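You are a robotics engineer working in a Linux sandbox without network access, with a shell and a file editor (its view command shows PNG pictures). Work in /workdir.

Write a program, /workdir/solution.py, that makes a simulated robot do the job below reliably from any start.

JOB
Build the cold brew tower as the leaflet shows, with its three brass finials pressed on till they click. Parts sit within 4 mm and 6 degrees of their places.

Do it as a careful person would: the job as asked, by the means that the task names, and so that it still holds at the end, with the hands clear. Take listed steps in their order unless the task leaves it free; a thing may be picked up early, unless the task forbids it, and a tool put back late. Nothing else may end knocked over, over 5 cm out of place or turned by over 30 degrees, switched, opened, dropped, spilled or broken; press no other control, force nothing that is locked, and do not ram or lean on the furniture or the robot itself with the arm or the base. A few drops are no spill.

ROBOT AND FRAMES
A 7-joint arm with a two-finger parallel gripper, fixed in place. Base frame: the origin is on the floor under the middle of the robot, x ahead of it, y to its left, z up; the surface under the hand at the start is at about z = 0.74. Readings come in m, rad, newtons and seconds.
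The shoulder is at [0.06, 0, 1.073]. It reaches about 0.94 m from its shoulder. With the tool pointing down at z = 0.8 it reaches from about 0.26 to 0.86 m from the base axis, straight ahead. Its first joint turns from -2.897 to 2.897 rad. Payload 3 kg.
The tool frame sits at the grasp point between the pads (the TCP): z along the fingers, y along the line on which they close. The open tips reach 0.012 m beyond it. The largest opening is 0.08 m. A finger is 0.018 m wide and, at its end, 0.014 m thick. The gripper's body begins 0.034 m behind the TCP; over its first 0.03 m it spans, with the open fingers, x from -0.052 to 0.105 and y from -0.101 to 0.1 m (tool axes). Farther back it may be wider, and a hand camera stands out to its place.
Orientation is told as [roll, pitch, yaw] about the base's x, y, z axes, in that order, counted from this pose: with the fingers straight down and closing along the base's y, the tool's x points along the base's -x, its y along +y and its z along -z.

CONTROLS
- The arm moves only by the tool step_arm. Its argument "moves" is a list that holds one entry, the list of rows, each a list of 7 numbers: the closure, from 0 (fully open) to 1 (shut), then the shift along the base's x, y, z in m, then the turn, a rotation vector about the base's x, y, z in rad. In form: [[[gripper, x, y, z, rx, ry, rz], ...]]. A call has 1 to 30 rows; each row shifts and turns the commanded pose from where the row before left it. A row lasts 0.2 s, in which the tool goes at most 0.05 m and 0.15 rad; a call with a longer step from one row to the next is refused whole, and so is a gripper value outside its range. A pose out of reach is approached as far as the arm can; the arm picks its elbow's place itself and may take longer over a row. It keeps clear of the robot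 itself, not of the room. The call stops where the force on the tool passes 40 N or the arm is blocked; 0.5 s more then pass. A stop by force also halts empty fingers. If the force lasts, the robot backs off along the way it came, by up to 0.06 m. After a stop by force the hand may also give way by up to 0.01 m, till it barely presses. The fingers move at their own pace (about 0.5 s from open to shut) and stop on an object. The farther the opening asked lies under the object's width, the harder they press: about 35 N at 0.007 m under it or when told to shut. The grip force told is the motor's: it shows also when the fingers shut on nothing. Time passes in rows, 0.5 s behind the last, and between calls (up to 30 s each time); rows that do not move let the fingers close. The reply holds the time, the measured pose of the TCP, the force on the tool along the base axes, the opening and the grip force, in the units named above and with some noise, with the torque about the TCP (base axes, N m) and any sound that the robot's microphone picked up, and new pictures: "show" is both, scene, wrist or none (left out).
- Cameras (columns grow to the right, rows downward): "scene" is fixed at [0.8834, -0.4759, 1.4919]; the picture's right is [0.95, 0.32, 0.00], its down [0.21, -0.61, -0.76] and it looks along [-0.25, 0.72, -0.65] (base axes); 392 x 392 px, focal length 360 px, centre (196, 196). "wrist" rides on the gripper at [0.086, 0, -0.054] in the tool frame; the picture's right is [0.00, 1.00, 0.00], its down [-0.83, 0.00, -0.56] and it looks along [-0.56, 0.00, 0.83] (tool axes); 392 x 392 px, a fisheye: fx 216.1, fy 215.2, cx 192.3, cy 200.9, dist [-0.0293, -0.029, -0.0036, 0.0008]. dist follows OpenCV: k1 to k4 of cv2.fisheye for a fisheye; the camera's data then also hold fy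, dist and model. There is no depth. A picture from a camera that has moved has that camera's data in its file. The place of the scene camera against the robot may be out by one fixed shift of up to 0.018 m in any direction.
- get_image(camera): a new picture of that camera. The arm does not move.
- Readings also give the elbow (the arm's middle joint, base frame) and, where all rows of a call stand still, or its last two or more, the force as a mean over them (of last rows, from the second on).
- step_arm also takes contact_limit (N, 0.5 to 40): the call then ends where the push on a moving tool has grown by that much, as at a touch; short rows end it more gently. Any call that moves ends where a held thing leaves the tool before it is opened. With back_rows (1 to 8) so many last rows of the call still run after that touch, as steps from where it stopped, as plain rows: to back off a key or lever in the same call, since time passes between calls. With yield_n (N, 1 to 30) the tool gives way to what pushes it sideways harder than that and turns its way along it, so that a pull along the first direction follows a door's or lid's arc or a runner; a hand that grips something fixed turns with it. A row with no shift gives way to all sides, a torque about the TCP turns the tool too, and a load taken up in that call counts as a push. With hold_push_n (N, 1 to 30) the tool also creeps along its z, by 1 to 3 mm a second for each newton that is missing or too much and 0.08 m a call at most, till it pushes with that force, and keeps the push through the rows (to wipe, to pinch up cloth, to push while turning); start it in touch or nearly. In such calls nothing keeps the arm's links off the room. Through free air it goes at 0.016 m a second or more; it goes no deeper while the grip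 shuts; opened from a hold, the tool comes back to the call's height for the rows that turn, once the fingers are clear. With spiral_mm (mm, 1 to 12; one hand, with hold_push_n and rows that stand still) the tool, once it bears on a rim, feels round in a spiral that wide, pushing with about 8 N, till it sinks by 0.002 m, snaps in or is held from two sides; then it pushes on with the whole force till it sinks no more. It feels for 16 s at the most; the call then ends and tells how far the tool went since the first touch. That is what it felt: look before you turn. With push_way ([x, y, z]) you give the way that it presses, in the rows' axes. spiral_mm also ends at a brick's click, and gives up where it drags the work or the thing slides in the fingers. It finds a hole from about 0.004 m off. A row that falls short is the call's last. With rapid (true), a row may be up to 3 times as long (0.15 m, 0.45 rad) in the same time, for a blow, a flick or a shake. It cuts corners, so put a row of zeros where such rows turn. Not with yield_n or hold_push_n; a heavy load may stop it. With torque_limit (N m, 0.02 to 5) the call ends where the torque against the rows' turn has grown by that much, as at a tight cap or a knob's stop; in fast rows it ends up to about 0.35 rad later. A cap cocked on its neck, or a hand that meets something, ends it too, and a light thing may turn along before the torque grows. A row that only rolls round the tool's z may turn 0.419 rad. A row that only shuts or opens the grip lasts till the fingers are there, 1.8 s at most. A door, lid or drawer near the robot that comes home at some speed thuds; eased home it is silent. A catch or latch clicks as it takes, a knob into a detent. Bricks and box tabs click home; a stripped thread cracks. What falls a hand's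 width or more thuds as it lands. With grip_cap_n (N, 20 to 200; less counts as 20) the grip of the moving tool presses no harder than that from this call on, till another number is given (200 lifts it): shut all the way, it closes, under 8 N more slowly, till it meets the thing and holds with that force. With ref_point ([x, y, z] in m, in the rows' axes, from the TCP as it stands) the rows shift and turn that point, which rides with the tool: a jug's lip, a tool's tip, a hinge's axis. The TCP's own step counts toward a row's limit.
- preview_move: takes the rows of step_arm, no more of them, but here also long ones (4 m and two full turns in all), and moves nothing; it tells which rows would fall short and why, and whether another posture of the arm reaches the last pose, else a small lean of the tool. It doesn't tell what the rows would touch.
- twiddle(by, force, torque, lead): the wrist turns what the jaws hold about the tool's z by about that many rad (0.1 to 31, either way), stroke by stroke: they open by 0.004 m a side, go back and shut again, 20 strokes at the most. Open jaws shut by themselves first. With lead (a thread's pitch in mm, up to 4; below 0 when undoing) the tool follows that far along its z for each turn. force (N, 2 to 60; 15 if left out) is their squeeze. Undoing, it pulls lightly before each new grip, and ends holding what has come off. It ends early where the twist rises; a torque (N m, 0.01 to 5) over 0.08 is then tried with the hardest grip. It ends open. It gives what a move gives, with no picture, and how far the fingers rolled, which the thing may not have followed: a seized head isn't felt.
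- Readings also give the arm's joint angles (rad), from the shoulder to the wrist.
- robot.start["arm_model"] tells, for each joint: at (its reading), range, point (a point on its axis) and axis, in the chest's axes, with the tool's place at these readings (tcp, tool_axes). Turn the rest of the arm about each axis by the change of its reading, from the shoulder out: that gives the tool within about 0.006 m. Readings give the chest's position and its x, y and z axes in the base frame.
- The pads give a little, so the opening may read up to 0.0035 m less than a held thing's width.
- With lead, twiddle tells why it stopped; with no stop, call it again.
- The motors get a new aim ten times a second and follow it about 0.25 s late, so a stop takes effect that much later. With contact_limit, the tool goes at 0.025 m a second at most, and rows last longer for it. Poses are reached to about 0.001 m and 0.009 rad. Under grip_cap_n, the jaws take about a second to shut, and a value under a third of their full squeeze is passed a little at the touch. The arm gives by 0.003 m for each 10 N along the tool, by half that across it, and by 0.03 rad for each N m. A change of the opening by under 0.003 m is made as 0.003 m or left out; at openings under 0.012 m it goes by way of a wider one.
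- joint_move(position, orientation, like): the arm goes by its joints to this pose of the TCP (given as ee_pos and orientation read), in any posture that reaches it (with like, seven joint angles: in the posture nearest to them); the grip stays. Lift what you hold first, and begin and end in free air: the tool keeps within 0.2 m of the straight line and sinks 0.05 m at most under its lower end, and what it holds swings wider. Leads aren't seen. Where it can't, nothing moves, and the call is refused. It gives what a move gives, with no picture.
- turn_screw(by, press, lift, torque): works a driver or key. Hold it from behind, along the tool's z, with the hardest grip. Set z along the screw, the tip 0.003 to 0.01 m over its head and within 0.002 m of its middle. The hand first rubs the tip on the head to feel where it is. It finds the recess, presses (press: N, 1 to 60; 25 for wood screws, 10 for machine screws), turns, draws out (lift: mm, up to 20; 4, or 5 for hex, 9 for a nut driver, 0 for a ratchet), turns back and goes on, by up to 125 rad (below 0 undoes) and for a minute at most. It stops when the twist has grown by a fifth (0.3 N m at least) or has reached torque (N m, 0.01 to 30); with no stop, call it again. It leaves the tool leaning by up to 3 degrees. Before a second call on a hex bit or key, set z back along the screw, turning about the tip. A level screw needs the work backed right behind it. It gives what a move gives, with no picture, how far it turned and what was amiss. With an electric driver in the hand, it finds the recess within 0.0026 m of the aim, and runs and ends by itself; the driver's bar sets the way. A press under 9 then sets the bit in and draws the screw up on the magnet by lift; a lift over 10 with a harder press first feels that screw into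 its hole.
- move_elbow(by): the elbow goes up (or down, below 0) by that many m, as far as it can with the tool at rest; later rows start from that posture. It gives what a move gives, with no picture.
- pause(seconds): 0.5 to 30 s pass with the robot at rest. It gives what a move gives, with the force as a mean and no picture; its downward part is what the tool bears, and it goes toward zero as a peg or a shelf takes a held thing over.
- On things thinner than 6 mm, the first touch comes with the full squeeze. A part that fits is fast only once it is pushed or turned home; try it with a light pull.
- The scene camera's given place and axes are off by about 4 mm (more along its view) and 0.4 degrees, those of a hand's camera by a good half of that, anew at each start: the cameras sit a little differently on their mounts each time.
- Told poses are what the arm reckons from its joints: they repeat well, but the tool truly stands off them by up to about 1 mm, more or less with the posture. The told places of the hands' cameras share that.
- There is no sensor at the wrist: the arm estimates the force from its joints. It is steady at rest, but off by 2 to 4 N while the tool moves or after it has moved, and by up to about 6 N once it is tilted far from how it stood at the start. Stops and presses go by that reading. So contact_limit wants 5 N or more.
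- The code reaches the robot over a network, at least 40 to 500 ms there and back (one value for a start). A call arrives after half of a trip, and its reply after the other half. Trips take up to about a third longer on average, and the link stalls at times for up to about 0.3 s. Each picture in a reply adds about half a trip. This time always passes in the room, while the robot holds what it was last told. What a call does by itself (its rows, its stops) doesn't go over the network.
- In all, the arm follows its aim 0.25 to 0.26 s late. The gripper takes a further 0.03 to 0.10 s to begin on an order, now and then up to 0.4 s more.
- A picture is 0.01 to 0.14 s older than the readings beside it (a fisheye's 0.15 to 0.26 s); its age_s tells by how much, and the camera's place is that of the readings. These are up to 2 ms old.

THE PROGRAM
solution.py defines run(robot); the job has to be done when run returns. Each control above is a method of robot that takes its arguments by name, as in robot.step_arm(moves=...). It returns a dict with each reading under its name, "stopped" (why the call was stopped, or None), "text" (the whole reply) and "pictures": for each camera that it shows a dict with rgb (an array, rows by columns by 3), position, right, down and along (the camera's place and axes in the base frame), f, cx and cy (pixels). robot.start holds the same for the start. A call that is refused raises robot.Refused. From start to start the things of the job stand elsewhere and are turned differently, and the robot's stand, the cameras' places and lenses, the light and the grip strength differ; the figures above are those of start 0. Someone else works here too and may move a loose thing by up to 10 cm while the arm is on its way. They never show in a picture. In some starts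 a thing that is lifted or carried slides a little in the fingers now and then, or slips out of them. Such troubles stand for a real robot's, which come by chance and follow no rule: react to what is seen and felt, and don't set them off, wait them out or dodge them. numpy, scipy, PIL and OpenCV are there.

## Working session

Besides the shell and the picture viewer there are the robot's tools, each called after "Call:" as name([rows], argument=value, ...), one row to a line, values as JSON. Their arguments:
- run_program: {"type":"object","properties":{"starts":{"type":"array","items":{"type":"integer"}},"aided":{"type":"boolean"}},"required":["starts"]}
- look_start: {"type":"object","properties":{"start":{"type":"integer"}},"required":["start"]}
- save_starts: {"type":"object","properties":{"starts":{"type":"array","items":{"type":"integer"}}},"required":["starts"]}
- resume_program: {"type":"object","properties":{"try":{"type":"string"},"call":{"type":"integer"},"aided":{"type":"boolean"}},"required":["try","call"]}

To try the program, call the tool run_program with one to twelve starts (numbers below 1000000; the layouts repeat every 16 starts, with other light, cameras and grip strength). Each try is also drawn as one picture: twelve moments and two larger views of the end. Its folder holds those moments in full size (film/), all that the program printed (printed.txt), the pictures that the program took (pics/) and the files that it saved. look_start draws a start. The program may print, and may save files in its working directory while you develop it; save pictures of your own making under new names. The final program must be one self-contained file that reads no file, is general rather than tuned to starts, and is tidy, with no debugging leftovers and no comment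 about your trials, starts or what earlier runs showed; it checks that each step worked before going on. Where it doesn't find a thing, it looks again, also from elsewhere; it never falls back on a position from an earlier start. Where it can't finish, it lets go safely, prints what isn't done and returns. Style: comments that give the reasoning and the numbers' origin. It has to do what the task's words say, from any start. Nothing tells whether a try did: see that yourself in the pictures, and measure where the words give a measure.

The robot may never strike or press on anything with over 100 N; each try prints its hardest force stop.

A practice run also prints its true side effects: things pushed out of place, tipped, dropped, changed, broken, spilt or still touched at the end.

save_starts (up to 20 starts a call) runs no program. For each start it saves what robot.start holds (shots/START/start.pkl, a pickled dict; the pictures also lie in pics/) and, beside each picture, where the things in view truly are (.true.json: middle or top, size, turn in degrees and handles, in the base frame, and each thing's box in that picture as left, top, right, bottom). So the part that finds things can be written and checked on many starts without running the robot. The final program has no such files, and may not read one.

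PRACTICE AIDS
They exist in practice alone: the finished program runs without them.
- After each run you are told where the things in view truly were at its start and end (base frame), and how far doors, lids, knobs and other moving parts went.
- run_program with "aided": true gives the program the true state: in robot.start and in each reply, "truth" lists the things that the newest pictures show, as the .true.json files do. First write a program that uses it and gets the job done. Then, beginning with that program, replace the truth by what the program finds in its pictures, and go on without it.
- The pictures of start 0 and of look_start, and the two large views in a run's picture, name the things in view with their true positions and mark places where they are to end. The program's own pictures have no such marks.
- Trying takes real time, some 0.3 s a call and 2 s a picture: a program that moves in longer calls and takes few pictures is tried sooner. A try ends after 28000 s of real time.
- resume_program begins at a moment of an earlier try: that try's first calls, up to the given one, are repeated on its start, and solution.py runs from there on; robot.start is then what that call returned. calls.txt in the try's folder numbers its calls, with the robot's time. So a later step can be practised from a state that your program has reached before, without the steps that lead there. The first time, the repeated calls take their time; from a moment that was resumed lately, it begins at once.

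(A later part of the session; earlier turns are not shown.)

Call:
run_program(starts=[236,237,238,239,240,241,242,243,244,245,246,247], aided=true)

```text
start 236: the program ran to its end; ended at 1434 s after 635 calls; force stops 0; side effects: none; picture: runs/045_start236/film.png
truly, at the start (base frame, m): round tower base middle [0.524, 0.312, 0.753], turned -48.0 degrees; long walnut post middle [0.498, 0.722, 0.829], turned -50.0 degrees; short beech post middle [0.476, 0.671, 0.825], turned -50.0 degrees; long walnut post middle [0.531, 0.684, 0.829], turned -50.0 degrees; short beech post middle [0.508, 0.633, 0.825], turned -50.0 degrees; long walnut post middle [0.563, 0.646, 0.829], turned -50.0 degrees; short beech post middle [0.54, 0.594, 0.825], turned -50.0 degrees; three-armed shelf middle [0.423, 0.53, 0.746], turned 147.0 degrees; three-armed shelf middle [0.245, 0.454, 0.746], turned -145.0 degrees; cork coaster middle [0.438, 0.118, 0.748], turned -53.0 degrees; straight glass carafe middle [0.578, 0.15, 0.776], turned -52.0 degrees; white drip lid middle [0.37, 0.24, 0.748], turned 165.0 degrees; short grounds glass middle [0.725, -0.139, 0.768], turned 60.0 degrees; stemmed steel filter middle [0.698, 0.246, 0.78], turned 72.0 degrees; red shower lid middle [0.738, 0.006, 0.748], turned 63.0 degrees; tall water glass middle [0.558, 0.0, 0.777], turned 48.0 degrees
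truly, at the end (base frame, m): round tower base middle [0.524, 0.312, 0.753], turned -48.0 degrees; long walnut post middle [0.459, 0.333, 0.831], turned -68.0 degrees; short beech post middle [0.459, 0.333, 0.959], turned -60.0 degrees; long walnut post middle [0.575, 0.358, 0.831], turned 115.0 degrees; short beech post middle [0.538, 0.245, 0.959], turned -107.0 degrees; long walnut post middle [0.538, 0.246, 0.831], turned -105.0 degrees; short beech post middle [0.575, 0.357, 0.959], turned -76.0 degrees; three-armed shelf middle [0.528, 0.295, 1.004], turned -168.0 degrees; three-armed shelf middle [0.528, 0.296, 0.892], turned -168.0 degrees; cork coaster middle [0.524, 0.313, 0.77], turned -25.0 degrees; straight glass carafe middle [0.525, 0.313, 0.81], turned -5.0 degrees; white drip lid middle [0.525, 0.312, 0.848], turned 170.0 degrees; short grounds glass middle [0.525, 0.312, 0.906], turned 96.0 degrees; stemmed steel filter middle [0.525, 0.313, 0.923], turned 86.0 degrees; red shower lid middle [0.525, 0.312, 0.936], turned 97.0 degrees; tall water glass middle [0.523, 0.312, 1.028], turned 47.0 degrees
The tower is built.
built 21 clicks 3

start 237: the program ran to its end; ended at 1670 s after 502 calls; force stops 0; side effects: none; picture: runs/045_start237/film.png
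truly, at the start (base frame, m): round tower base middle [0.509, 0.281, 0.753], turned -41.0 degrees; long walnut post middle [0.506, 0.693, 0.829], turned -49.0 degrees; short beech post middle [0.484, 0.641, 0.825], turned -49.0 degrees; long walnut post middle [0.538, 0.655, 0.829], turned -49.0 degrees; short beech post middle [0.517, 0.603, 0.825], turned -49.0 degrees; long walnut post middle [0.571, 0.617, 0.829], turned -49.0 degrees; short beech post middle [0.549, 0.565, 0.825], turned -49.0 degrees; three-armed shelf middle [0.336, 0.412, 0.746], turned -35.0 degrees; three-armed shelf middle [0.16, 0.514, 0.746], turned 148.0 degrees; cork coaster middle [0.732, 0.258, 0.748], turned 172.0 degrees; straight glass carafe middle [0.618, 0.147, 0.776], turned -170.0 degrees; white drip lid middle [0.78, 0.182, 0.748], turned 24.0 degrees; short grounds glass middle [0.658, 0.352, 0.768], turned 54.0 degrees; stemmed steel filter middle [0.739, -0.037, 0.78], turned 104.0 degrees; red shower lid middle [0.675, 0.018, 0.748], turned -5.0 degrees; tall water glass middle [0.67, 0.494, 0.777], turned 11.0 degrees
truly, at the end (base frame, m): round tower base middle [0.509, 0.281, 0.753], turned -41.0 degrees; long walnut post middle [0.442, 0.294, 0.831], turned -69.0 degrees; short beech post middle [0.484, 0.641, 0.825], turned -49.0 degrees; long walnut post middle [0.553, 0.332, 0.831], turned -109.0 degrees; short beech post middle [0.517, 0.603, 0.825], turned -49.0 degrees; long walnut post middle [0.53, 0.216, 0.831], turned -105.0 degrees; short beech post middle [0.549, 0.565, 0.825], turned -49.0 degrees; three-armed shelf middle [0.52, 0.294, 0.892], turned -41.0 degrees; three-armed shelf middle [0.16, 0.514, 0.746], turned 148.0 degrees; cork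 coaster middle [0.508, 0.281, 0.77], turned -173.0 degrees; straight glass carafe middle [0.508, 0.28, 0.81], turned -54.0 degrees; white drip lid middle [0.507, 0.28, 0.848], turned 60.0 degrees; short grounds glass middle [0.756, 0.412, 0.768], turned -172.0 degrees; stemmed steel filter middle [0.739, -0.037, 0.78], turned 104.0 degrees; red shower lid middle [0.675, 0.018, 0.748], turned -5.0 degrees; tall water glass middle [0.67, 0.494, 0.777], turned 11.0 degrees
grounds glass: the grounds glass is nowhere to be seen
grounds glass: the grounds glass is nowhere to be seen
grounds glass: the grounds glass is nowhere to be seen
grounds glass: the grounds glass is nowhere to be seen
grounds glass: the grounds glass is nowhere to be seen
grounds glass: no room for a grip on the grounds glass
grounds glass: the grounds glass is nowhere to be seen
Not done: gave up on the grounds glass; still to be placed: grounds glass, filter, red lid, beech post 1, beech post 2, beech post 3, upper shelf, finial 1, finial 2, finial 3, water glass, needle, blue lid
built 8 clicks 0

start 238: the program ran to its end; ended at 788 s after 243 calls; force stops 0; side effects: none; picture: runs/045_start238/film.png
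truly, at the start (base frame, m): round tower base middle [0.485, 0.369, 0.753], turned -46.0 degrees; long walnut post middle [0.41, 0.713, 0.829], turned -57.0 degrees; short beech post middle [0.381, 0.665, 0.825], turned -57.0 degrees; long walnut post middle [0.437, 0.67, 0.829], turned -57.0 degrees; short beech post middle [0.408, 0.622, 0.825], turned -57.0 degrees; long walnut post middle [0.464, 0.628, 0.829], turned -57.0 degrees; short beech post middle [0.435, 0.58, 0.825], turned -57.0 degrees; three-armed shelf middle [0.321, 0.513, 0.746], turned -134.0 degrees; three-armed shelf middle [0.195, 0.732, 0.746], turned 39.0 degrees; cork coaster middle [0.493, 0.148, 0.748], turned 60.0 degrees; straight glass carafe middle [0.576, 0.219, 0.776], turned 113.0 degrees; white drip lid middle [0.677, -0.048, 0.748], turned 84.0 degrees; short grounds glass middle [0.733, 0.425, 0.768], turned 154.0 degrees; stemmed steel filter middle [0.66, 0.078, 0.78], turned 11.0 degrees; red shower lid middle [0.773, 0.206, 0.748], turned 164.0 degrees; tall water glass middle [0.628, 0.47, 0.777], turned 140.0 degrees
truly, at the end (base frame, m): round tower base middle [0.485, 0.369, 0.753], turned -46.0 degrees; long walnut post middle [0.534, 0.416, 0.831], turned -80.0 degrees; short beech post middle [0.145, 0.548, 0.801], turned -41.0 degrees; long walnut post middle [0.501, 0.303, 0.831], turned -104.0 degrees; short beech post middle [0.409, 0.625, 0.825], turned -58.0 degrees; long walnut post middle [0.398, 0.681, 0.773], turned -132.0 degrees; short beech post middle [0.436, 0.583, 0.825], turned -58.0 degrees; three-armed shelf middle [0.321, 0.513, 0.746], turned -134.0 degrees; three-armed shelf middle [0.195, 0.732, 0.746], turned 39.0 degrees; cork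 coaster middle [0.493, 0.148, 0.748], turned 60.0 degrees; straight glass carafe middle [0.576, 0.219, 0.776], turned 113.0 degrees; white drip lid middle [0.677, -0.048, 0.748], turned 84.0 degrees; short grounds glass middle [0.733, 0.425, 0.768], turned 154.0 degrees; stemmed steel filter middle [0.66, 0.078, 0.78], turned 11.0 degrees; red shower lid middle [0.773, 0.206, 0.748], turned 164.0 degrees; tall water glass middle [0.786, 0.009, 0.778], turned 101.0 degrees
walnut post 2: the walnut post is nowhere to be seen
walnut post 2: the walnut post is nowhere to be seen
walnut post 3: the fingers did not get down round the walnut post
walnut post 3: the fingers did not get down round the walnut post
walnut post 3: the fingers did not get down round the walnut post
walnut post 3: the fingers did not get down round the walnut post
walnut post 3: the fingers did not get down round the walnut post
walnut post 3: the fingers did not get down round the walnut post
walnut post 3: the fingers did not get down round the walnut post
walnut post 3: the fingers did not get down round the walnut post
Not done: gave up on the walnut post 3; still to be placed: walnut post 3, coaster, carafe, white lid, lower shelf, grounds glass, filter, red lid, beech post 1, beech post 2, beech post 3, upper shelf, finial 1, finial 2, finial 3, water glass, needle, blue lid
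built 3 clicks 0

start 239: the program ran to its end; ended at 1585 s after 669 calls; force stops 0; side effects: none; picture: runs/045_start239/film.png
truly, at the start (base frame, m): round tower base middle [0.438, 0.368, 0.753], turned -45.0 degrees; long walnut post middle [0.413, 0.79, 0.829], turned -79.0 degrees; short beech post middle [0.369, 0.755, 0.825], turned -79.0 degrees; long walnut post middle [0.423, 0.74, 0.829], turned -79.0 degrees; short beech post middle [0.378, 0.706, 0.825], turned -79.0 degrees; long walnut post middle [0.432, 0.691, 0.829], turned -79.0 degrees; short beech post middle [0.388, 0.657, 0.825], turned -79.0 degrees; three-armed shelf middle [0.195, 0.401, 0.746], turned -58.0 degrees; three-armed shelf middle [0.108, 0.684, 0.746], turned 11.0 degrees; cork coaster middle [0.59, 0.011, 0.748], turned -46.0 degrees; straight glass carafe middle [0.56, 0.468, 0.776], turned -23.0 degrees; white drip lid middle [0.751, 0.291, 0.748], turned -126.0 degrees; short grounds glass middle [0.602, 0.131, 0.768], turned 50.0 degrees; stemmed steel filter middle [0.675, 0.319, 0.78], turned -37.0 degrees; red shower lid middle [0.752, 0.096, 0.748], turned -62.0 degrees; tall water glass middle [0.8, 0.206, 0.777], turned 69.0 degrees
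truly, at the end (base frame, m): round tower base middle [0.438, 0.368, 0.753], turned -45.0 degrees; long walnut post middle [0.486, 0.416, 0.831], turned -79.0 degrees; short beech post middle [0.456, 0.302, 0.959], turned -110.0 degrees; long walnut post middle [0.373, 0.385, 0.831], turned -113.0 degrees; short beech post middle [0.373, 0.385, 0.959], turned -96.0 degrees; long walnut post middle [0.456, 0.302, 0.831], turned -103.0 degrees; short beech post middle [0.486, 0.415, 0.959], turned -99.0 degrees; three-armed shelf middle [0.451, 0.38, 0.892], turned -45.0 degrees; three-armed shelf middle [0.451, 0.379, 1.004], turned -45.0 degrees; cork coaster middle [0.438, 0.367, 0.77], turned -26.0 degrees; straight glass carafe middle [0.438, 0.366, 0.81], turned 49.0 degrees; white drip lid middle [0.438, 0.365, 0.848], turned -22.0 degrees; short grounds glass middle [0.439, 0.367, 0.906], turned 80.0 degrees; stemmed steel filter middle [0.439, 0.367, 0.923], turned -21.0 degrees; red shower lid middle [0.439, 0.368, 0.936], turned -26.0 degrees; tall water glass middle [0.439, 0.367, 1.027], turned 100.0 degrees
walnut post 3: no room for a grip on the walnut post
The tower is built.
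built 21 clicks 3

start 240: the program ran to its end; ended at 1548 s after 620 calls; force stops 0; side effects: none; picture: runs/045_start240/film.png
truly, at the start (base frame, m): round tower base middle [0.605, 0.228, 0.753], turned -60.0 degrees; long walnut post middle [0.5, 0.581, 0.829], turned -7.0 degrees; short beech post middle [0.518, 0.528, 0.825], turned -7.0 degrees; long walnut post middle [0.55, 0.574, 0.829], turned -7.0 degrees; short beech post middle [0.568, 0.522, 0.825], turned -7.0 degrees; long walnut post middle [0.599, 0.568, 0.829], turned -7.0 degrees; short beech post middle [0.617, 0.515, 0.825], turned -7.0 degrees; three-armed shelf middle [0.415, 0.35, 0.746], turned -26.0 degrees; three-armed shelf middle [0.219, 0.493, 0.746], turned 26.0 degrees; cork coaster middle [0.483, 0.075, 0.748], turned 148.0 degrees; straight glass carafe middle [0.815, 0.062, 0.776], turned 33.0 degrees; white drip lid middle [0.61, -0.087, 0.748], turned 27.0 degrees; short grounds glass middle [0.697, -0.054, 0.768], turned -24.0 degrees; stemmed steel filter middle [0.941, 0.036, 0.78], turned -149.0 degrees; red shower lid middle [0.75, 0.127, 0.748], turned 10.0 degrees; tall water glass middle [0.815, -0.056, 0.777], turned 59.0 degrees
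truly, at the end (base frame, m): round tower base middle [0.605, 0.228, 0.753], turned -60.0 degrees; long walnut post middle [0.546, 0.261, 0.831], turned -32.0 degrees; short beech post middle [0.546, 0.261, 0.959], turned -28.0 degrees; long walnut post middle [0.663, 0.262, 0.831], turned -29.0 degrees; short beech post middle [0.664, 0.263, 0.959], turned -19.0 degrees; long walnut post middle [0.606, 0.16, 0.831], turned -18.0 degrees; short beech post middle [0.606, 0.16, 0.959], turned -24.0 degrees; three-armed shelf middle [0.62, 0.236, 0.892], turned -60.0 degrees; three-armed shelf middle [0.62, 0.237, 1.004], turned -59.0 degrees; cork coaster middle [0.606, 0.229, 0.77], turned 173.0 degrees; straight glass carafe middle [0.606, 0.229, 0.81], turned 43.0 degrees; white drip lid middle [0.605, 0.228, 0.848], turned 67.0 degrees; short grounds glass middle [0.606, 0.228, 0.906], turned 3.0 degrees; stemmed steel filter middle [0.606, 0.228, 0.923], turned -139.0 degrees; red shower lid middle [0.607, 0.228, 0.936], turned 53.0 degrees; tall water glass middle [0.605, 0.227, 1.027], turned 96.0 degrees
The tower is built.
built 21 clicks 3

start 241: the program ran to its end; ended at 1539 s after 604 calls; force stops 0; side effects: none; picture: runs/045_start241/film.png
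truly, at the start (base frame, m): round tower base middle [0.546, 0.288, 0.753], turned -135.0 degrees; long walnut post middle [0.368, 0.665, 0.829], turned -7.0 degrees; short beech post middle [0.387, 0.612, 0.825], turned -7.0 degrees; long walnut post middle [0.418, 0.659, 0.829], turned -7.0 degrees; short beech post middle [0.436, 0.606, 0.825], turned -7.0 degrees; long walnut post middle [0.467, 0.652, 0.829], turned -7.0 degrees; short beech post middle [0.486, 0.6, 0.825], turned -7.0 degrees; three-armed shelf middle [0.308, 0.355, 0.746], turned -22.0 degrees; three-armed shelf middle [0.127, 0.516, 0.746], turned 93.0 degrees; cork coaster middle [0.42, 0.11, 0.748], turned -54.0 degrees; straight glass carafe middle [0.437, 0.204, 0.776], turned -40.0 degrees; white drip lid middle [0.739, -0.136, 0.748], turned -124.0 degrees; short grounds glass middle [0.536, 0.046, 0.768], turned 60.0 degrees; stemmed steel filter middle [0.787, 0.171, 0.78], turned 58.0 degrees; red shower lid middle [0.682, 0.018, 0.748], turned -52.0 degrees; tall water glass middle [0.706, 0.408, 0.777], turned -105.0 degrees
truly, at the end (base frame, m): round tower base middle [0.546, 0.288, 0.753], turned -135.0 degrees; long walnut post middle [0.563, 0.353, 0.831], turned -7.0 degrees; short beech post middle [0.481, 0.271, 0.959], turned -36.0 degrees; long walnut post middle [0.48, 0.271, 0.831], turned -36.0 degrees; short beech post middle [0.563, 0.353, 0.959], turned -9.0 degrees; long walnut post middle [0.593, 0.239, 0.831], turned -10.0 degrees; short beech post middle [0.593, 0.239, 0.959], turned -9.0 degrees; three-armed shelf middle [0.55, 0.304, 0.892], turned -15.0 degrees; three-armed shelf middle [0.55, 0.305, 1.004], turned -15.0 degrees; cork coaster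 middle [0.546, 0.288, 0.77], turned 76.0 degrees; straight glass carafe middle [0.546, 0.287, 0.81], turned 7.0 degrees; white drip lid middle [0.546, 0.286, 0.848], turned -36.0 degrees; short grounds glass middle [0.546, 0.287, 0.906], turned 67.0 degrees; stemmed steel filter middle [0.546, 0.286, 0.923], turned 75.0 degrees; red shower lid middle [0.546, 0.287, 0.936], turned -23.0 degrees; tall water glass middle [0.285, 0.507, 0.778], turned -71.0 degrees
finial 3: no room for a grip on the finial
finial 3: no room for a grip on the finial
finial 3: the finial is nowhere to be seen
finial 3: no room for a grip on the finial
finial 3: no room for a grip on the finial
finial 3: no room for a grip on the finial
finial 3: no room for a grip on the finial
Not done: gave up on the finial 3; still to be placed: finial 3, water glass, needle, blue lid
built 17 clicks 2

start 242: the program ran to its end; ended at 1412 s after 623 calls; force stops 0; side effects: none; picture: runs/045_start242/film.png
truly, at the start (base frame, m): round tower base middle [0.519, 0.288, 0.753], turned -54.0 degrees; long walnut post middle [0.538, 0.714, 0.829], turned -63.0 degrees; short beech post middle [0.505, 0.67, 0.825], turned -63.0 degrees; long walnut post middle [0.56, 0.67, 0.829], turned -63.0 degrees; short beech post middle [0.527, 0.625, 0.825], turned -63.0 degrees; long walnut post middle [0.583, 0.625, 0.829], turned -63.0 degrees; short beech post middle [0.55, 0.58, 0.825], turned -63.0 degrees; three-armed shelf middle [0.34, 0.452, 0.746], turned -51.0 degrees; three-armed shelf middle [0.153, 0.63, 0.746], turned 90.0 degrees; cork coaster middle [0.617, 0.089, 0.748], turned -31.0 degrees; straight glass carafe middle [0.743, 0.229, 0.776], turned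 93.0 degrees; white drip lid middle [0.725, -0.008, 0.748], turned -163.0 degrees; short grounds glass middle [0.536, 0.045, 0.768], turned -50.0 degrees; stemmed steel filter middle [0.591, -0.047, 0.78], turned -123.0 degrees; red shower lid middle [0.442, 0.095, 0.748], turned -20.0 degrees; tall water glass middle [0.887, 0.202, 0.777], turned -87.0 degrees
truly, at the end (base frame, m): round tower base middle [0.519, 0.288, 0.753], turned -54.0 degrees; long walnut post middle [0.457, 0.316, 0.831], turned -82.0 degrees; short beech post middle [0.457, 0.316, 0.959], turned -81.0 degrees; long walnut post middle [0.574, 0.328, 0.831], turned -90.0 degrees; short beech post middle [0.574, 0.328, 0.959], turned -104.0 degrees; long walnut post middle [0.526, 0.22, 0.831], turned -108.0 degrees; short beech post middle [0.526, 0.219, 0.959], turned -108.0 degrees; three-armed shelf middle [0.533, 0.298, 0.892], turned -54.0 degrees; three-armed shelf middle [0.503, 0.295, 1.004], turned 66.0 degrees; cork coaster middle [0.519, 0.288, 0.77], turned 27.0 degrees; straight glass carafe middle [0.519, 0.287, 0.81], turned 117.0 degrees; white drip lid middle [0.519, 0.287, 0.848], turned -115.0 degrees; short grounds glass middle [0.52, 0.288, 0.906], turned -24.0 degrees; stemmed steel filter middle [0.52, 0.288, 0.923], turned -87.0 degrees; red shower lid middle [0.52, 0.288, 0.936], turned -2.0 degrees; tall water glass middle [0.518, 0.288, 1.027], turned -69.0 degrees
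The tower is built.
built 21 clicks 3

start 243: the program ran to its end; ended at 1229 s after 427 calls; force stops 0; side effects: none; picture: runs/045_start243/film.png
truly, at the start (base frame, m): round tower base middle [0.575, 0.424, 0.753], turned 51.0 degrees; long walnut post middle [0.34, 0.65, 0.829], turned -23.0 degrees; short beech post middle [0.343, 0.594, 0.825], turned -23.0 degrees; long walnut post middle [0.386, 0.63, 0.829], turned -23.0 degrees; short beech post middle [0.389, 0.575, 0.825], turned -23.0 degrees; long walnut post middle [0.432, 0.611, 0.829], turned -23.0 degrees; short beech post middle [0.435, 0.555, 0.825], turned -23.0 degrees; three-armed shelf middle [0.31, 0.388, 0.746], turned 49.0 degrees; three-armed shelf middle [0.128, 0.513, 0.746], turned -13.0 degrees; cork coaster middle [0.651, -0.117, 0.748], turned -78.0 degrees; straight glass carafe middle [0.665, 0.0, 0.776], turned -168.0 degrees; white drip lid middle [0.537, 0.036, 0.748], turned -150.0 degrees; short grounds glass middle [0.686, 0.092, 0.768], turned -45.0 degrees; stemmed steel filter middle [0.61, 0.116, 0.78], turned 12.0 degrees; red shower lid middle [0.355, 0.202, 0.748], turned -132.0 degrees; tall water glass middle [0.729, 0.167, 0.777], turned 69.0 degrees
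truly, at the end (base frame, m): round tower base middle [0.575, 0.424, 0.753], turned 51.0 degrees; long walnut post middle [0.638, 0.448, 0.831], turned -52.0 degrees; short beech post middle [0.343, 0.594, 0.825], turned -23.0 degrees; long walnut post middle [0.521, 0.466, 0.831], turned -15.0 degrees; short beech post middle [0.389, 0.575, 0.825], turned -23.0 degrees; long walnut post middle [0.564, 0.356, 0.831], turned -6.0 degrees; short beech post middle [0.435, 0.555, 0.825], turned -23.0 degrees; three-armed shelf middle [0.31, 0.388, 0.746], turned 49.0 degrees; three-armed shelf middle [0.128, 0.513, 0.746], turned -13.0 degrees; cork coaster middle [0.664, 0.001, 0.82], turned -62.0 degrees; straight glass carafe middle [0.665, 0.0, 0.776], turned -168.0 degrees; white drip lid middle [0.537, 0.036, 0.748], turned -150.0 degrees; short grounds glass middle [0.686, 0.092, 0.768], turned -45.0 degrees; stemmed steel filter middle [0.61, 0.116, 0.78], turned 12.0 degrees; red shower lid middle [0.355, 0.202, 0.748], turned -132.0 degrees; tall water glass middle [0.729, 0.167, 0.777], turned 69.0 degrees
walnut post 3: no room for a grip on the walnut post
coaster: the coaster is nowhere to be seen
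coaster: the coaster is nowhere to be seen
coaster: the coaster is nowhere to be seen
coaster: the coaster is nowhere to be seen
coaster: the coaster is nowhere to be seen
coaster: the coaster is nowhere to be seen
coaster: the coaster is nowhere to be seen
Not done: gave up on the coaster; still to be placed: coaster, carafe, white lid, lower shelf, grounds glass, filter, red lid, beech post 1, beech post 2, beech post 3, upper shelf, finial 1, finial 2, finial 3, water glass, needle, blue lid
built 4 clicks 0

start 244: the program ran to its end; ended at 1254 s after 567 calls; force stops 0; side effects: tower cup was dropped, not set down; tower carafe was dropped, not set down; tower shelf0 was dropped, not set down; tower flask was dropped, not set down; picture: runs/045_start244/film.png
truly, at the start (base frame, m): round tower base middle [0.47, 0.373, 0.753], turned -131.0 degrees; long walnut post middle [0.366, 0.75, 0.829], turned -13.0 degrees; short beech post middle [0.379, 0.696, 0.825], turned -13.0 degrees; long walnut post middle [0.414, 0.739, 0.829], turned -13.0 degrees; short beech post middle [0.427, 0.684, 0.825], turned -13.0 degrees; long walnut post middle [0.463, 0.727, 0.829], turned -13.0 degrees; short beech post middle [0.476, 0.673, 0.825], turned -13.0 degrees; three-armed shelf middle [0.272, 0.495, 0.746], turned -2.0 degrees; three-armed shelf middle [0.133, 0.664, 0.746], turned 77.0 degrees; cork coaster middle [0.661, 0.091, 0.748], turned 8.0 degrees; straight glass carafe middle [0.608, 0.514, 0.776], turned -131.0 degrees; white drip lid middle [0.455, 0.059, 0.748], turned 11.0 degrees; short grounds glass middle [0.517, 0.195, 0.768], turned 8.0 degrees; stemmed steel filter middle [0.607, 0.287, 0.78], turned 140.0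 degrees; red shower lid middle [0.562, 0.023, 0.748], turned 174.0 degrees; tall water glass middle [0.58, 0.618, 0.777], turned 153.0 degrees
truly, at the end (base frame, m): round tower base middle [0.47, 0.373, 0.753], turned -131.0 degrees; long walnut post middle [0.521, 0.328, 0.831], turned -16.0 degrees; short beech post middle [0.405, 0.351, 0.959], turned -33.0 degrees; long walnut post middle [0.405, 0.351, 0.831], turned -30.0 degrees; short beech post middle [0.521, 0.328, 0.959], turned -6.0 degrees; three-armed shelf middle [0.473, 0.39, 0.892], turned -11.0 degrees; three-armed shelf middle [0.454, 0.368, 1.004], turned 109.0 degrees; cork coaster middle [0.469, 0.374, 0.77], turned 79.0 degrees; straight glass carafe middle [0.469, 0.373, 0.81], turned -113.0 degrees; short grounds glass middle [0.47, 0.373, 0.906], turned 27.0 degrees; stemmed steel filter middle [0.47, 0.374, 0.923], turned 154.0 degrees; red shower lid middle [0.47, 0.374, 0.936], turned -146.0 degrees; tall water glass middle [0.47, 0.373, 1.027], turned -164.0 degrees; brass valve needle middle [0.469, 0.373, 1.047], turned -29.0 degrees; blue water lid middle [0.47, 0.373, 1.067], turned 141.0 degrees; brass finial middle [0.484, 0.441, 1.022], turned -154.0 degrees
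The tower is built.
built 21 clicks 3

start 245: the program ran to its end; ended at 1503 s after 601 calls; force stops 0; side effects: none; picture: runs/045_start245/film.png
truly, at the start (base frame, m): round tower base middle [0.368, 0.438, 0.753], turned -45.0 degrees; long walnut post middle [0.265, 0.773, 0.829], turned -25.0 degrees; short beech post middle [0.266, 0.717, 0.825], turned -25.0 degrees; long walnut post middle [0.31, 0.752, 0.829], turned -25.0 degrees; short beech post middle [0.311, 0.696, 0.825], turned -25.0 degrees; long walnut post middle [0.355, 0.73, 0.829], turned -25.0 degrees; short beech post middle [0.356, 0.674, 0.825], turned -25.0 degrees; three-armed shelf middle [0.183, 0.596, 0.746], turned -48.0 degrees; three-armed shelf middle [0.028, 0.785, 0.746], turned 24.0 degrees; cork coaster middle [0.662, 0.22, 0.748], turned -155.0 degrees; straight glass carafe middle [0.434, 0.193, 0.776], turned 148.0 degrees; white drip lid middle [0.469, 0.068, 0.748], turned 34.0 degrees; short grounds glass middle [0.709, 0.088, 0.768], turned -139.0 degrees; stemmed steel filter middle [0.475, 0.356, 0.78], turned 142.0 degrees; red shower lid middle [0.576, 0.122, 0.748], turned -130.0 degrees; tall water glass middle [0.49, 0.534, 0.777], turned 104.0 degrees
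truly, at the end (base frame, m): round tower base middle [0.368, 0.438, 0.753], turned -45.0 degrees; long walnut post middle [0.302, 0.456, 0.831], turned -38.0 degrees; short beech post middle [0.416, 0.486, 0.959], turned -54.0 degrees; long walnut post middle [0.416, 0.486, 0.831], turned 57.0 degrees; short beech post middle [0.385, 0.373, 0.959], turned -85.0 degrees; long walnut post middle [0.385, 0.373, 0.831], turned -95.0 degrees; short beech post middle [0.302, 0.456, 0.959], turned -29.0 degrees; three-armed shelf middle [0.38, 0.451, 0.892], turned -45.0 degrees; three-armed shelf middle [0.351, 0.443, 1.004], turned 75.0 degrees; cork coaster middle [0.367, 0.439, 0.77], turned -147.0 degrees; straight glass carafe middle [0.367, 0.438, 0.81], turned 168.0 degrees; white drip lid middle [0.368, 0.438, 0.848], turned 72.0 degrees; short grounds glass middle [0.369, 0.44, 0.906], turned -92.0 degrees; stemmed steel filter middle [0.369, 0.44, 0.923], turned 77.0 degrees; red shower lid middle [0.369, 0.44, 0.936], turned -59.0 degrees; tall water glass middle [0.369, 0.438, 1.027], turned 109.0 degrees
The tower is built.
built 21 clicks 3

start 246: the program ran to its end; ended at 1333 s after 590 calls; force stops 0; side effects: none; picture: runs/045_start246/film.png
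truly, at the start (base frame, m): round tower base middle [0.509, 0.368, 0.753], turned -45.0 degrees; long walnut post middle [0.445, 0.761, 0.829], turned -73.0 degrees; short beech post middle [0.404, 0.723, 0.825], turned -73.0 degrees; long walnut post middle [0.459, 0.713, 0.829], turned -73.0 degrees; short beech post middle [0.419, 0.675, 0.825], turned -73.0 degrees; long walnut post middle [0.474, 0.665, 0.829], turned -73.0 degrees; short beech post middle [0.433, 0.627, 0.825], turned -73.0 degrees; three-armed shelf middle [0.331, 0.489, 0.746], turned -44.0 degrees; three-armed shelf middle [0.2, 0.639, 0.746], turned -17.0 degrees; cork coaster middle [0.687, 0.392, 0.748], turned 67.0 degrees; straight glass carafe middle [0.701, 0.234, 0.776], turned 151.0 degrees; white drip lid middle [0.668, 0.158, 0.748], turned 141.0 degrees; short grounds glass middle [0.773, 0.325, 0.768], turned 60.0 degrees; stemmed steel filter middle [0.578, 0.039, 0.78], turned 95.0 degrees; red shower lid middle [0.808, 0.028, 0.748], turned 79.0 degrees; tall water glass middle [0.555, 0.184, 0.777], turned -75.0 degrees
truly, at the end (base frame, m): round tower base middle [0.509, 0.368, 0.753], turned -45.0 degrees; long walnut post middle [0.443, 0.385, 0.831], turned -81.0 degrees; short beech post middle [0.443, 0.385, 0.959], turned -93.0 degrees; long walnut post middle [0.557, 0.416, 0.831], turned -94.0 degrees; short beech post middle [0.557, 0.416, 0.959], turned -95.0 degrees; long walnut post middle [0.527, 0.302, 0.831], turned -108.0 degrees; short beech post middle [0.527, 0.302, 0.959], turned -99.0 degrees; three-armed shelf middle [0.521, 0.379, 0.892], turned -45.0 degrees; three-armed shelf middle [0.521, 0.38, 1.004], turned -45.0 degrees; cork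 coaster middle [0.508, 0.368, 0.77], turned 62.0 degrees; straight glass carafe middle [0.509, 0.368, 0.81], turned 177.0 degrees; white drip lid middle [0.508, 0.367, 0.848], turned 164.0 degrees; short grounds glass middle [0.509, 0.367, 0.906], turned 75.0 degrees; stemmed steel filter middle [0.508, 0.367, 0.923], turned 131.0 degrees; red shower lid middle [0.508, 0.367, 0.936], turned 116.0 degrees; tall water glass middle [0.509, 0.368, 1.027], turned -85.0 degrees
The tower is built.
built 21 clicks 3

start 247: the program ran to its end; ended at 1577 s after 613 calls; force stops 0; side effects: none; picture: runs/045_start247/film.png
truly, at the start (base frame, m): round tower base middle [0.523, 0.316, 0.753], turned -45.0 degrees; long walnut post middle [0.551, 0.702, 0.829], turned -64.0 degrees; short beech post middle [0.517, 0.657, 0.825], turned -64.0 degrees; long walnut post middle [0.573, 0.657, 0.829], turned -64.0 degrees; short beech post middle [0.539, 0.612, 0.825], turned -64.0 degrees; long walnut post middle [0.595, 0.612, 0.829], turned -64.0 degrees; short beech post middle [0.561, 0.567, 0.825], turned -64.0 degrees; three-armed shelf middle [0.343, 0.408, 0.746], turned -142.0 degrees; three-armed shelf middle [0.201, 0.56, 0.746], turned 15.0 degrees; cork coaster middle [0.389, 0.238, 0.748], turned -23.0 degrees; straight glass carafe middle [0.593, -0.079, 0.776], turned 58.0 degrees; white drip lid middle [0.616, 0.164, 0.748], turned 173.0 degrees; short grounds glass middle [0.867, 0.08, 0.768], turned -23.0 degrees; stemmed steel filter middle [0.708, 0.107, 0.78], turned -122.0 degrees; red shower lid middle [0.704, -0.132, 0.748], turned -46.0 degrees; tall water glass middle [0.627, 0.029, 0.777], turned 176.0 degrees
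truly, at the end (base frame, m): round tower base middle [0.523, 0.316, 0.753], turned -45.0 degrees; long walnut post middle [0.457, 0.333, 0.831], turned -79.0 degrees; short beech post middle [0.457, 0.333, 0.959], turned -80.0 degrees; long walnut post middle [0.571, 0.363, 0.831], turned 148.0 degrees; short beech post middle [0.571, 0.363, 0.959], turned -100.0 degrees; long walnut post middle [0.541, 0.25, 0.831], turned -105.0 degrees; short beech post middle [0.541, 0.25, 0.959], turned -105.0 degrees; three-armed shelf middle [0.528, 0.298, 0.892], turned -165.0 degrees; three-armed shelf middle [0.535, 0.328, 1.004], turned -45.0 degrees; cork coaster middle [0.524, 0.316, 0.77], turned -48.0 degrees; straight glass carafe middle [0.524, 0.316, 0.81], turned 83.0 degrees; white drip lid middle [0.524, 0.315, 0.848], turned -143.0 degrees; short grounds glass middle [0.523, 0.315, 0.906], turned 6.0 degrees; stemmed steel filter middle [0.523, 0.316, 0.923], turned -97.0 degrees; red shower lid middle [0.523, 0.315, 0.936], turned -1.0 degrees; tall water glass middle [0.522, 0.315, 1.027], turned -154.0 degrees
The tower is built.
built 21 clicks 3
```

```bash
cd /workdir; for s in 244 245 246; do echo $s; grep "DROP" runs/045_start$s/notes.txt | cut -c1-120; done; echo; awk '/=== grounds glass/,0' runs/045_start237/notes.txt | grep -v "rated\|locate" | cut -c1-170 | head -40
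```

```text
244
  178   !! DROP walnut post 1 [0.401 0.615 0.854] thud 0.0
  298   !! DROP coaster 3 [0.664 0.112 0.83 ] None 0.0
  380   !! DROP carafe 5 [0.608 0.514 0.955] thud 0.0
  498   !! DROP shelf 8 [0.292 0.471 0.948] thud 0.0
  576   !! DROP grounds glass 7 [0.516 0.193 0.966] thud 0.0
  692   !! DROP red lid 1 [0.561 0.022 0.831] None 0.0
 1083   !! DROP water glass 6 [0.579 0.618 0.987] thud 0.0
245
  292   !! DROP walnut post 4 [0.32  0.637 0.854] thud 0.0
  445   !! DROP coaster 2 [0.661 0.221 0.83 ] None 0.0
  529   !! DROP carafe 2 [0.433 0.193 0.885] None 0.0
  664   !! DROP shelf 2 [0.169 0.585 0.856] None 0.0
  742   !! DROP grounds glass 6 [0.716 0.175 0.841] thud 0.0
  879   !! DROP red lid 5 [0.56  0.141 0.88 ] thud 0.0
 1330   !! DROP water glass 0 [0.547 0.259 0.832] None 0.0
246
  214   !! DROP walnut post 0 [0.46  0.713 0.854] None 0.0
  343   !! DROP coaster 0 [0.69  0.008 0.809] None 0.0
  425   !! DROP carafe 4 [0.672 0.267 0.848] thud 0.0
  553   !! DROP shelf 4 [0.32  0.476 0.903] None 0.0
  624   !! DROP grounds glass 0 [0.674 0.322 0.891] thud 0.0
  749   !! DROP red lid 8 [0.736 0.143 0.829] thud 0.0
 1156   !! DROP water glass 5 [0.556 0.184 0.964] thud 0.0

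  671 === grounds glass (call 261)
  671 plan grounds glass r 0.69 twist 0.17 pitch 0.17 lower 0.00
  684 gripped grounds glass 0.053 30.0 servo 1.0
  684   ref    grounds glass sup 0.82 d [0.1 1.1 0.9] [ 0.  0. -0.]
  687   !! DROP grounds glass 6 [0.657 0.353 0.966] thud 0.0
  691   !! the held thing left the tool {} [ 0.63  0.62 -0.13  1.26  0.05  1.43 -0.2 ]
PRINT grounds glass: the grounds glass slipped out of the fingers
  697 again grounds glass [0.752 0.409 0.767] lean 1.57 sup 0.41
  714 again close grounds glass [0.657 0.353 0.768] lean 0.00 yaw 0.00 sup 0.00 T glass [0.756, 0.412, 0.768] 180
  724 again grounds glass [0.657 0.353 0.768] lean 0.00 sup 0.00
  734 again grounds glass [0.657 0.353 0.768] lean 0.00 sup 0.00
  744 again grounds glass [0.657 0.353 0.768] lean 0.00 sup 0.00
  753 again grounds glass [0.657 0.353 0.768] lean 0.00 sup 0.00
  764 again grounds glass [0.657 0.353 0.768] lean 0.00 sup 0.00
  773 again grounds glass [0.657 0.353 0.768] lean 0.00 sup 0.00
  782 again grounds glass [0.657 0.353 0.768] lean 0.00 sup 0.00
  791 again grounds glass [ 0.507 -0.007  0.768] lean 1.33 sup 0.42
  799 elbow 0.0322 0.0024 [ 0.036  0.024 -0.038  0.004 -0.01   0.001  0.009] [-0.05   0.199 -0.4  ] None
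  807 again close grounds glass [0.657 0.353 0.768] lean 0.00 yaw 0.00 sup 0.00 T glass [0.756, 0.412, 0.768] 180
  817 again grounds glass [0.657 0.353 0.768] lean 0.00 sup 0.00
  830 again grounds glass [0.657 0.353 0.768] lean 0.00 sup 0.00
  836 elbow 0.0589 0.003 [ 0.025 -0.056 -0.031  0.007  0.019 -0.002 -0.012] [-0.239 -0.789 -0.3  ] None
  839 again grounds glass [0.657 0.353 0.768] lean 0.00 sup 0.00
  848 again grounds glass [0.657 0.353 0.768] lean 0.00 sup 0.00
  860 again grounds glass [0.657 0.353 0.768] lean 0.00 sup 0.00
  868 elbow 0.0514 0.0036 [-0.023 -0.062  0.038  0.012 -0.031 -0.     0.016] [-0.256  0.032  0.1  ] None
  871 again grounds glass [0.657 0.353 0.768] lean 0.00 sup 0.00
PRINT grounds glass: the grounds glass is nowhere to be seen
  884 elbow 0.0999 0.0154 [-0.113 -0.156  0.138  0.024 -0.091  0.004  0.051] [-0.247 -0.296  0.2  ] None
  887 again grounds glass [0.754 0.409 0.768] lean 0.00 sup 0.37
  898 elbow 0.0358 0.0032 [-0.018 -0.032  0.033  0.006 -0.031  0.003  0.013] [-0.3  0.5  0. ] None
  904 again close grounds glass [0.758 0.413 0.768] lean 1.57 yaw 0.55 sup 0.40 T glass [0.756, 0.412, 0.768] 180
  917 elbow 0.0372 0.0039 [-0.023 -0.047  0.044  0.005 -0.035  0.008  0.014] [-0.347  0.004  0.5  ] None
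  920 again grounds glass [0.657 0.353 0.768] lean 0.00 sup 0.00
  929 again grounds glass [0.657 0.353 0.768] lean 0.00 sup 0.00
  937 again grounds glass [0.755 0.412 0.767] lean 0.00 sup 0.35
  947 again grounds glass [0.657 0.353 0.768] lean 0.00 sup 0.00
  956 again grounds glass [0.657 0.353 0.768] lean 0.00 sup 0.00
  964 again grounds glass [0.657 0.353 0.768] lean 0.00 sup 0.00
  973 again grounds glass [0.657 0.353 0.768] lean 0.00 sup 0.00
```

```bash
cd /workdir && awk '/=== walnut post 2/,0' runs/045_start238/notes.txt | grep -v "rated\|locate\|hand  \|hover" | cut -c1-170 | awk '!/ again walnut/' | head -60; echo; awk '/=== finial 2/,0' runs/045_start241/notes.txt | grep -v "rated\|hand  \|hover" | cut -c1-170 | awk '!/ again finial/' | tail -42; grep -n "finial\|DROP" runs/045_start241/notes.txt | cut -c1-150 | head -40
```

```text
  212 === walnut post 2 (call 70)
  212 plan walnut post r 0.75 twist 0.00 pitch 0.00 lower 0.00
  225 gripped walnut post 0.0181 32.7 servo 0.4
  225   ref    walnut post   sup 0.65 d [ 0.6 -0.8  0.5] [ 0.  0. -0.]
  228   !! DROP walnut post 2 [0.449 0.618 0.854] thud 0.0
  232   !! the held thing left the tool {} [ 1.02  0.64 -0.02  1.31  0.02  1.19  0.  ]
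PRINT walnut post 2: the walnut post slipped out of the fingers
  249 again close walnut post [0.449 0.618 0.845] lean 0.00 yaw -0.00 sup 0.00 T post [0.435, 0.58, 0.825] 0
  278 again close walnut post [0.449 0.618 0.845] lean 0.00 yaw -0.00 sup 0.00 T post [0.435, 0.58, 0.825] 0
  315 again close walnut post [0.182 1.031 0.749] lean 1.57 yaw 0.77 sup 0.45 T shelf [0.195, 0.732, 0.746] 0
  340 elbow 0.0336 0.002 [-0.012 -0.017  0.016 -0.006 -0.005  0.008  0.002] [0.02  0.168 0.2  ] None
  364 elbow 0.0445 0.0041 [-0.039 -0.033  0.042 -0.006 -0.019 -0.     0.012] [ 0.32   0.241 -0.3  ] None
  381 elbow 0.0377 0.0017 [-0.036 -0.042  0.037  0.007 -0.007 -0.004  0.005] [ 0.211 -0.131 -0.1  ] None
PRINT walnut post 2: the walnut post is nowhere to be seen
  406 elbow 0.0885 0.0088 [-0.06  -0.138  0.082  0.01  -0.056  0.007  0.025] [-0.38   0.241  0.8  ] None
  488 again close walnut post [0.449 0.618 0.845] lean 0.00 yaw -0.00 sup 0.00 T post [0.435, 0.58, 0.825] 0
  499 elbow 0.0498 0.0052 [-0.044 -0.042  0.049  0.002 -0.023  0.003  0.016] [ 0.32  -0.132  0.2  ] None
  513 elbow 0.05 0.007 [-0.072 -0.047  0.079  0.003 -0.037  0.002  0.025] [-0.28  -0.059 -0.2  ] None
  530 elbow 0.0321 0.0006 [-0.006 -0.033  0.007  0.004 -0.003  0.003  0.004] [-0.189 -0.131  0.5  ] None
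PRINT walnut post 2: the walnut post is nowhere to be seen
  566 again close walnut post [0.398 0.678 0.774] lean 1.57 yaw 2.41 sup 0.40 T post [0.397, 0.678, 0.773] 90
  566 === park beech post [0.146 0.548 0.801] 0.0
  566 plan beech post r 0.74 twist 0.70 pitch 0.00 lower 0.00
  586 gripped beech post 0.0181 32.8 servo 0.7
  586   ref    beech post    sup 0.50 d [-0.1 -0.4  0.5] [-0.  1.  0.]
  601 miss [0.246 0.131 3.004]
  603 down stopped in row 6:  [ 0.146 -0.069  0.104] [-2.4, -1.2, -0.5]
  609   placed beech post    sup 0.76 d [-0.1  0.8 -0. ] [ 0.  0. -0.]
  609   free   beech post    sup 0.76 d [-0.1  0.8 -0.5] [ 0.  4. -0.]
  609 plan walnut post r 0.79 twist 0.00 pitch -0.17 lower 0.00
  632 gripped walnut post 0.018 33.1 servo 0.1
  632   ref    walnut post   sup 0.82 d [-0.1 -0.5  0.5] [-0.  2. -0.]
  644 elbow 0.0316 0.0018 [ 0.014 -0.025 -0.014  0.005  0.005  0.001  0.   ] [-0.197 -0.122 -0.009] None
  652 miss [ 0.271  0.167 18.8  ] servo 0.3
  656 down stopped in row 15: [ 0.071  0.367 -0.1  ] [1.0, -1.8, -0.7]
  663   placed walnut post   sup 0.58 d [-0.2  0.4  0.2] [-1.  0. -0.]
  663   free   walnut post   sup 0.59 d [-0.4  0.1  0.1] [-3.  3.  0.]
  663 === walnut post 3 (call 198)
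  663 plan walnut post r 0.74 twist -1.84 pitch 1.57 lower 0.05
PRINT walnut post 3: the fingers did not get down round the walnut post
  679 plan walnut post r 0.74 twist -1.84 pitch 1.57 lower 0.05
PRINT walnut post 3: the fingers did not get down round the walnut post
  693 plan walnut post r 0.74 twist -1.84 pitch 1.57 lower 0.05
PRINT walnut post 3: the fingers did not get down round the walnut post
  707 plan walnut post r 0.74 twist -1.84 pitch 1.57 lower 0.05
PRINT walnut post 3: the fingers did not get down round the walnut post
  721 plan walnut post r 0.74 twist -1.84 pitch 1.57 lower 0.05
PRINT walnut post 3: the fingers did not get down round the walnut post
  735 plan walnut post r 0.74 twist -1.84 pitch 1.57 lower 0.05
PRINT walnut post 3: the fingers did not get down round the walnut post
  749 plan walnut post r 0.74 twist -1.85 pitch 1.57 lower 0.05
PRINT walnut post 3: the fingers did not get down round the walnut post
  763 plan walnut post r 0.74 twist -1.84 pitch 1.57 lower 0.05
PRINT walnut post 3: the fingers did not get down round the walnut post
PRINT Not done: gave up on the walnut post 3; still to be placed: walnut post 3, coaster, carafe, white lid, lower shelf, grounds glass, filter, red lid, beech post 1, be

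 1177   locate finial        sup 0.71 d [ 0.3 -0.  -0. ] [0. 0. 0.]
 1181 gripped finial 0.0185 26.3 servo 0.4
 1181   ref    finial        sup 0.61 d [-0.  -0.2  0.3] [ 0.  0. -0.]
 1196 miss [-0.072 -0.169 12.802] servo 0.5 0.4 0.2
 1198 down stopped in row 11: [0.228 0.431 1.202] [-0.4, 1.4, 1.4]
 1204   placed finial        sup 0.60 d [0.1 0.2 0.2] [ 0.  0. -0.]
 1204   free   finial        sup 0.61 d [-0.2  0.4  0.8] [19. -9.  0.]
 1211   !! None {'heard': 'snap'} [ 0.55  0.22  0.06  1.84 -0.02  1.07  0.02] servo 1.1 0.2
 1211 pressed 15 [ 0.66   0.817 -4.1  ] [0.1, 1.5, 14.2] 2
 1213 === finial 3 (call 519)
 1213 plan finial r 0.59 twist -1.40 pitch -0.17 lower 0.00
 1223   locate finial        sup 0.57 d [ 0.8  1.2 -0.1] [0. 0. 0.]
 1224   locate finial        sup 0.56 d [-0.1  0.2 -0.1] [0. 0. 0.]
 1228 gripped finial 0.0183 26.0 servo 0.7
 1228   ref    finial        sup 0.44 d [0.1 0.7 0.2] [ 0. -0. -0.]
 1232   !! stopped in row 9: the held thing left the tool; the commanded pose is now the measured one {'heard': 'thud'} [ 0.7   0.29  0.09  2.28 -0.36  0.53  1.43]
PRINT finial 3: the finial slipped out of the fingers
 1253 again close finial [0.562 0.391 0.75 ] lean 1.57 yaw -2.90 sup 0.49 T post [0.563, 0.353, 0.831] 0
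 1253   locate finial        sup 0.78 d [0.  0.1 0. ] [-0. -0.  3.]
 1253   locate finial        sup 0.38 d [-1.  -0.2 -0. ] [  0.   0. -18.]
PRINT finial 3: no room for a grip on the finial
 1298 again close finial [0.564 0.392 0.75 ] lean 1.57 yaw -0.06 sup 0.56 T post [0.563, 0.353, 0.831] 0
 1298   locate finial        sup 0.00 d [0. 0. 0.] [0. 0. 0.]
 1298   locate finial        sup 0.54 d [ 0.   0.1 -0. ] [ 0. -0. -1.]
PRINT finial 3: no room for a grip on the finial
 1338 again close finial [0.564 0.392 0.75 ] lean 1.57 yaw -0.06 sup 0.00 T post [0.563, 0.353, 0.831] 0
 1427 elbow 0.0477 0.0036 [-0.041 -0.054  0.045  0.005 -0.014  0.001  0.01 ] [-0.018 -0.279 -0.   ] None
PRINT finial 3: the finial is nowhere to be seen
 1446 elbow 0.0676 0.0029 [-0.041 -0.115  0.047  0.011 -0.01   0.006  0.007] [-0.409 -0.007  0.2  ] None
 1466 again close finial [0.563 0.386 0.75 ] lean 1.57 yaw 0.11 sup 0.55 T post [0.563, 0.353, 0.831] 0
 1466   locate finial        sup 0.50 d [-0.1  1.1 -0. ] [-0.  0. -4.]
 1466   locate finial        sup 0.55 d [-0.  -0.3 -0. ] [-0.  0. 10.]
PRINT finial 3: no room for a grip on the finial
 1502 again close finial [0.566 0.392 0.752] lean 0.00 yaw -0.00 sup 0.43 T post [0.563, 0.353, 0.831] 0
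 1502   locate finial        sup 0.43 d [0.2 0.7 0. ] [0. 0. 0.]
 1502   locate finial        sup 0.48 d [-4.3 -1.1  0. ] [0. 0. 0.]
PRINT finial 3: no room for a grip on the finial
PRINT finial 3: no room for a grip on the finial
PRINT finial 3: no room for a grip on the finial
 1536 elbow 0.0256 0.0009 [-0.006  0.009  0.003  0.     0.007 -0.003 -0.003] [ 0.216 -0.42   0.2  ] None
 1539   locate base          sup 0.58 d [-0.1  0.2  0.4] [ 0. -0.  5.]
PRINT Not done: gave up on the finial 3; still to be placed: finial 3, water glass, needle, blue lid
14:   52 found finial [0.6   0.405 0.74 ] 0.95
15:   52 found finial [0.374 0.227 0.74 ] 0.94
16:   52 found finial [0.492 0.405 0.74 ] 0.93
28:  108 === park finial [0.586 0.507 0.752] 0.0
29:  108 plan finial r 0.68 twist 0.00 pitch 0.00 lower 0.00
30:  119   locate finial        sup 0.82 d [ 0.1 -0.5  0.1] [0. 0. 0.]
32:  123   locate finial        sup 0.64 d [-0.1 -0.  -0.1] [0. 0. 0.]
33:  123   locate finial        sup 0.79 d [ 1.1  0.8 -0.1] [0. 0. 0.]
34:  127 gripped finial 0.0185 26.5 servo 0.3
35:  127   ref    finial        sup 0.61 d [ 0.3 -0.3  0.3] [ 0. -0. -0.]
37:  136   hand   finial        sup 0.00 d [ 0.  -0.4 -0.8] [-0. -0. -0.] pts [7, 7, 8, 3]
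38:  136 SLID finial hand [-0.032 -0.43   0.806] [7, 7, 8, 3]
41:  140   hand   finial        sup 0.00 d [-0.   0.2  0.8] [-0.  0.  0.] pts [10, 7, 7, 3]
42:  140 SLID finial hand [ 0.032  0.232 -0.806] [10, 7, 7, 3]
43:  145   placed finial        sup 0.80 d [ 0.2 -0.3 -0. ] [-0. -0. -0.]
44:  145   free   finial        sup 0.78 d [ 0.2 -0.4  0. ] [ -6. -12.   0.]
48:  156   locate finial        sup 0.84 d [-0.1  0.2 -0. ] [0. 0. 0.]
51:  159   locate finial        sup 0.84 d [ 0.1  0.1 -0. ] [0. 0. 0.]
75:  242   locate finial        sup 0.67 d [ 0.3 -0.2 -0. ] [0. 0. 0.]
78:  243   locate finial        sup 0.69 d [-0.   0.3 -0. ] [0. 0. 0.]
98:  298   !! DROP walnut post 3 [0.415 0.621 0.852] thud 0.0
144:  421   !! DROP coaster 3 [0.424 0.11  0.829] None 0.0
176:  497   locate finial        sup 0.79 d [ 1.3  0.5 -0.1] [0. 0. 0.]
179:  502   locate finial        sup 0.80 d [ 0.8 -0.1 -0.1] [0. 0. 0.]
182:  509   !! DROP carafe 1 [0.437 0.205 0.861] thud 0.0
195:  533   locate finial        sup 0.81 d [ 1.2  0.2 -0. ] [0. 0. 0.]
198:  538   locate finial        sup 0.85 d [ 1.1  0.  -0.1] [0. 0. 0.]
235:  636   !! DROP shelf 8 [0.324 0.34  0.948] thud 0.0
246:  663   locate finial        sup 0.83 d [ 0.4  0.5 -0. ] [0. 0. 0.]
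248:  665   locate finial        sup 0.85 d [0.9 0.6 0. ] [0. 0. 0.]
268:  713   !! DROP grounds glass 3 [0.547 0.117 0.966] thud 0.0
326:  870   !! DROP red lid 1 [0.683 0.018 0.831] None 0.0
356:  935   locate finial        sup 0.67 d [ 1.  2. -0.] [0. 0. 0.]
357:  935   locate finial        sup 0.79 d [ 0.3  0.1 -0. ] [0. 0. 0.]
360:  937   locate finial        sup 0.66 d [ 0.8  2.  -0.1] [0. 0. 0.]
361:  937   locate finial        sup 0.81 d [-0.  -0.1 -0. ] [0. 0. 0.]
376:  983   locate finial        sup 0.69 d [ 0.2 -0.2 -0. ] [0. 0. 0.]
379:  985   locate finial        sup 0.68 d [ 0.  -0.1 -0. ] [0. 0. 0.]
422: 1113 === finial 1 (call 468)
423: 1113 plan finial r 0.39 twist 0.00 pitch 0.00 lower 0.00
```

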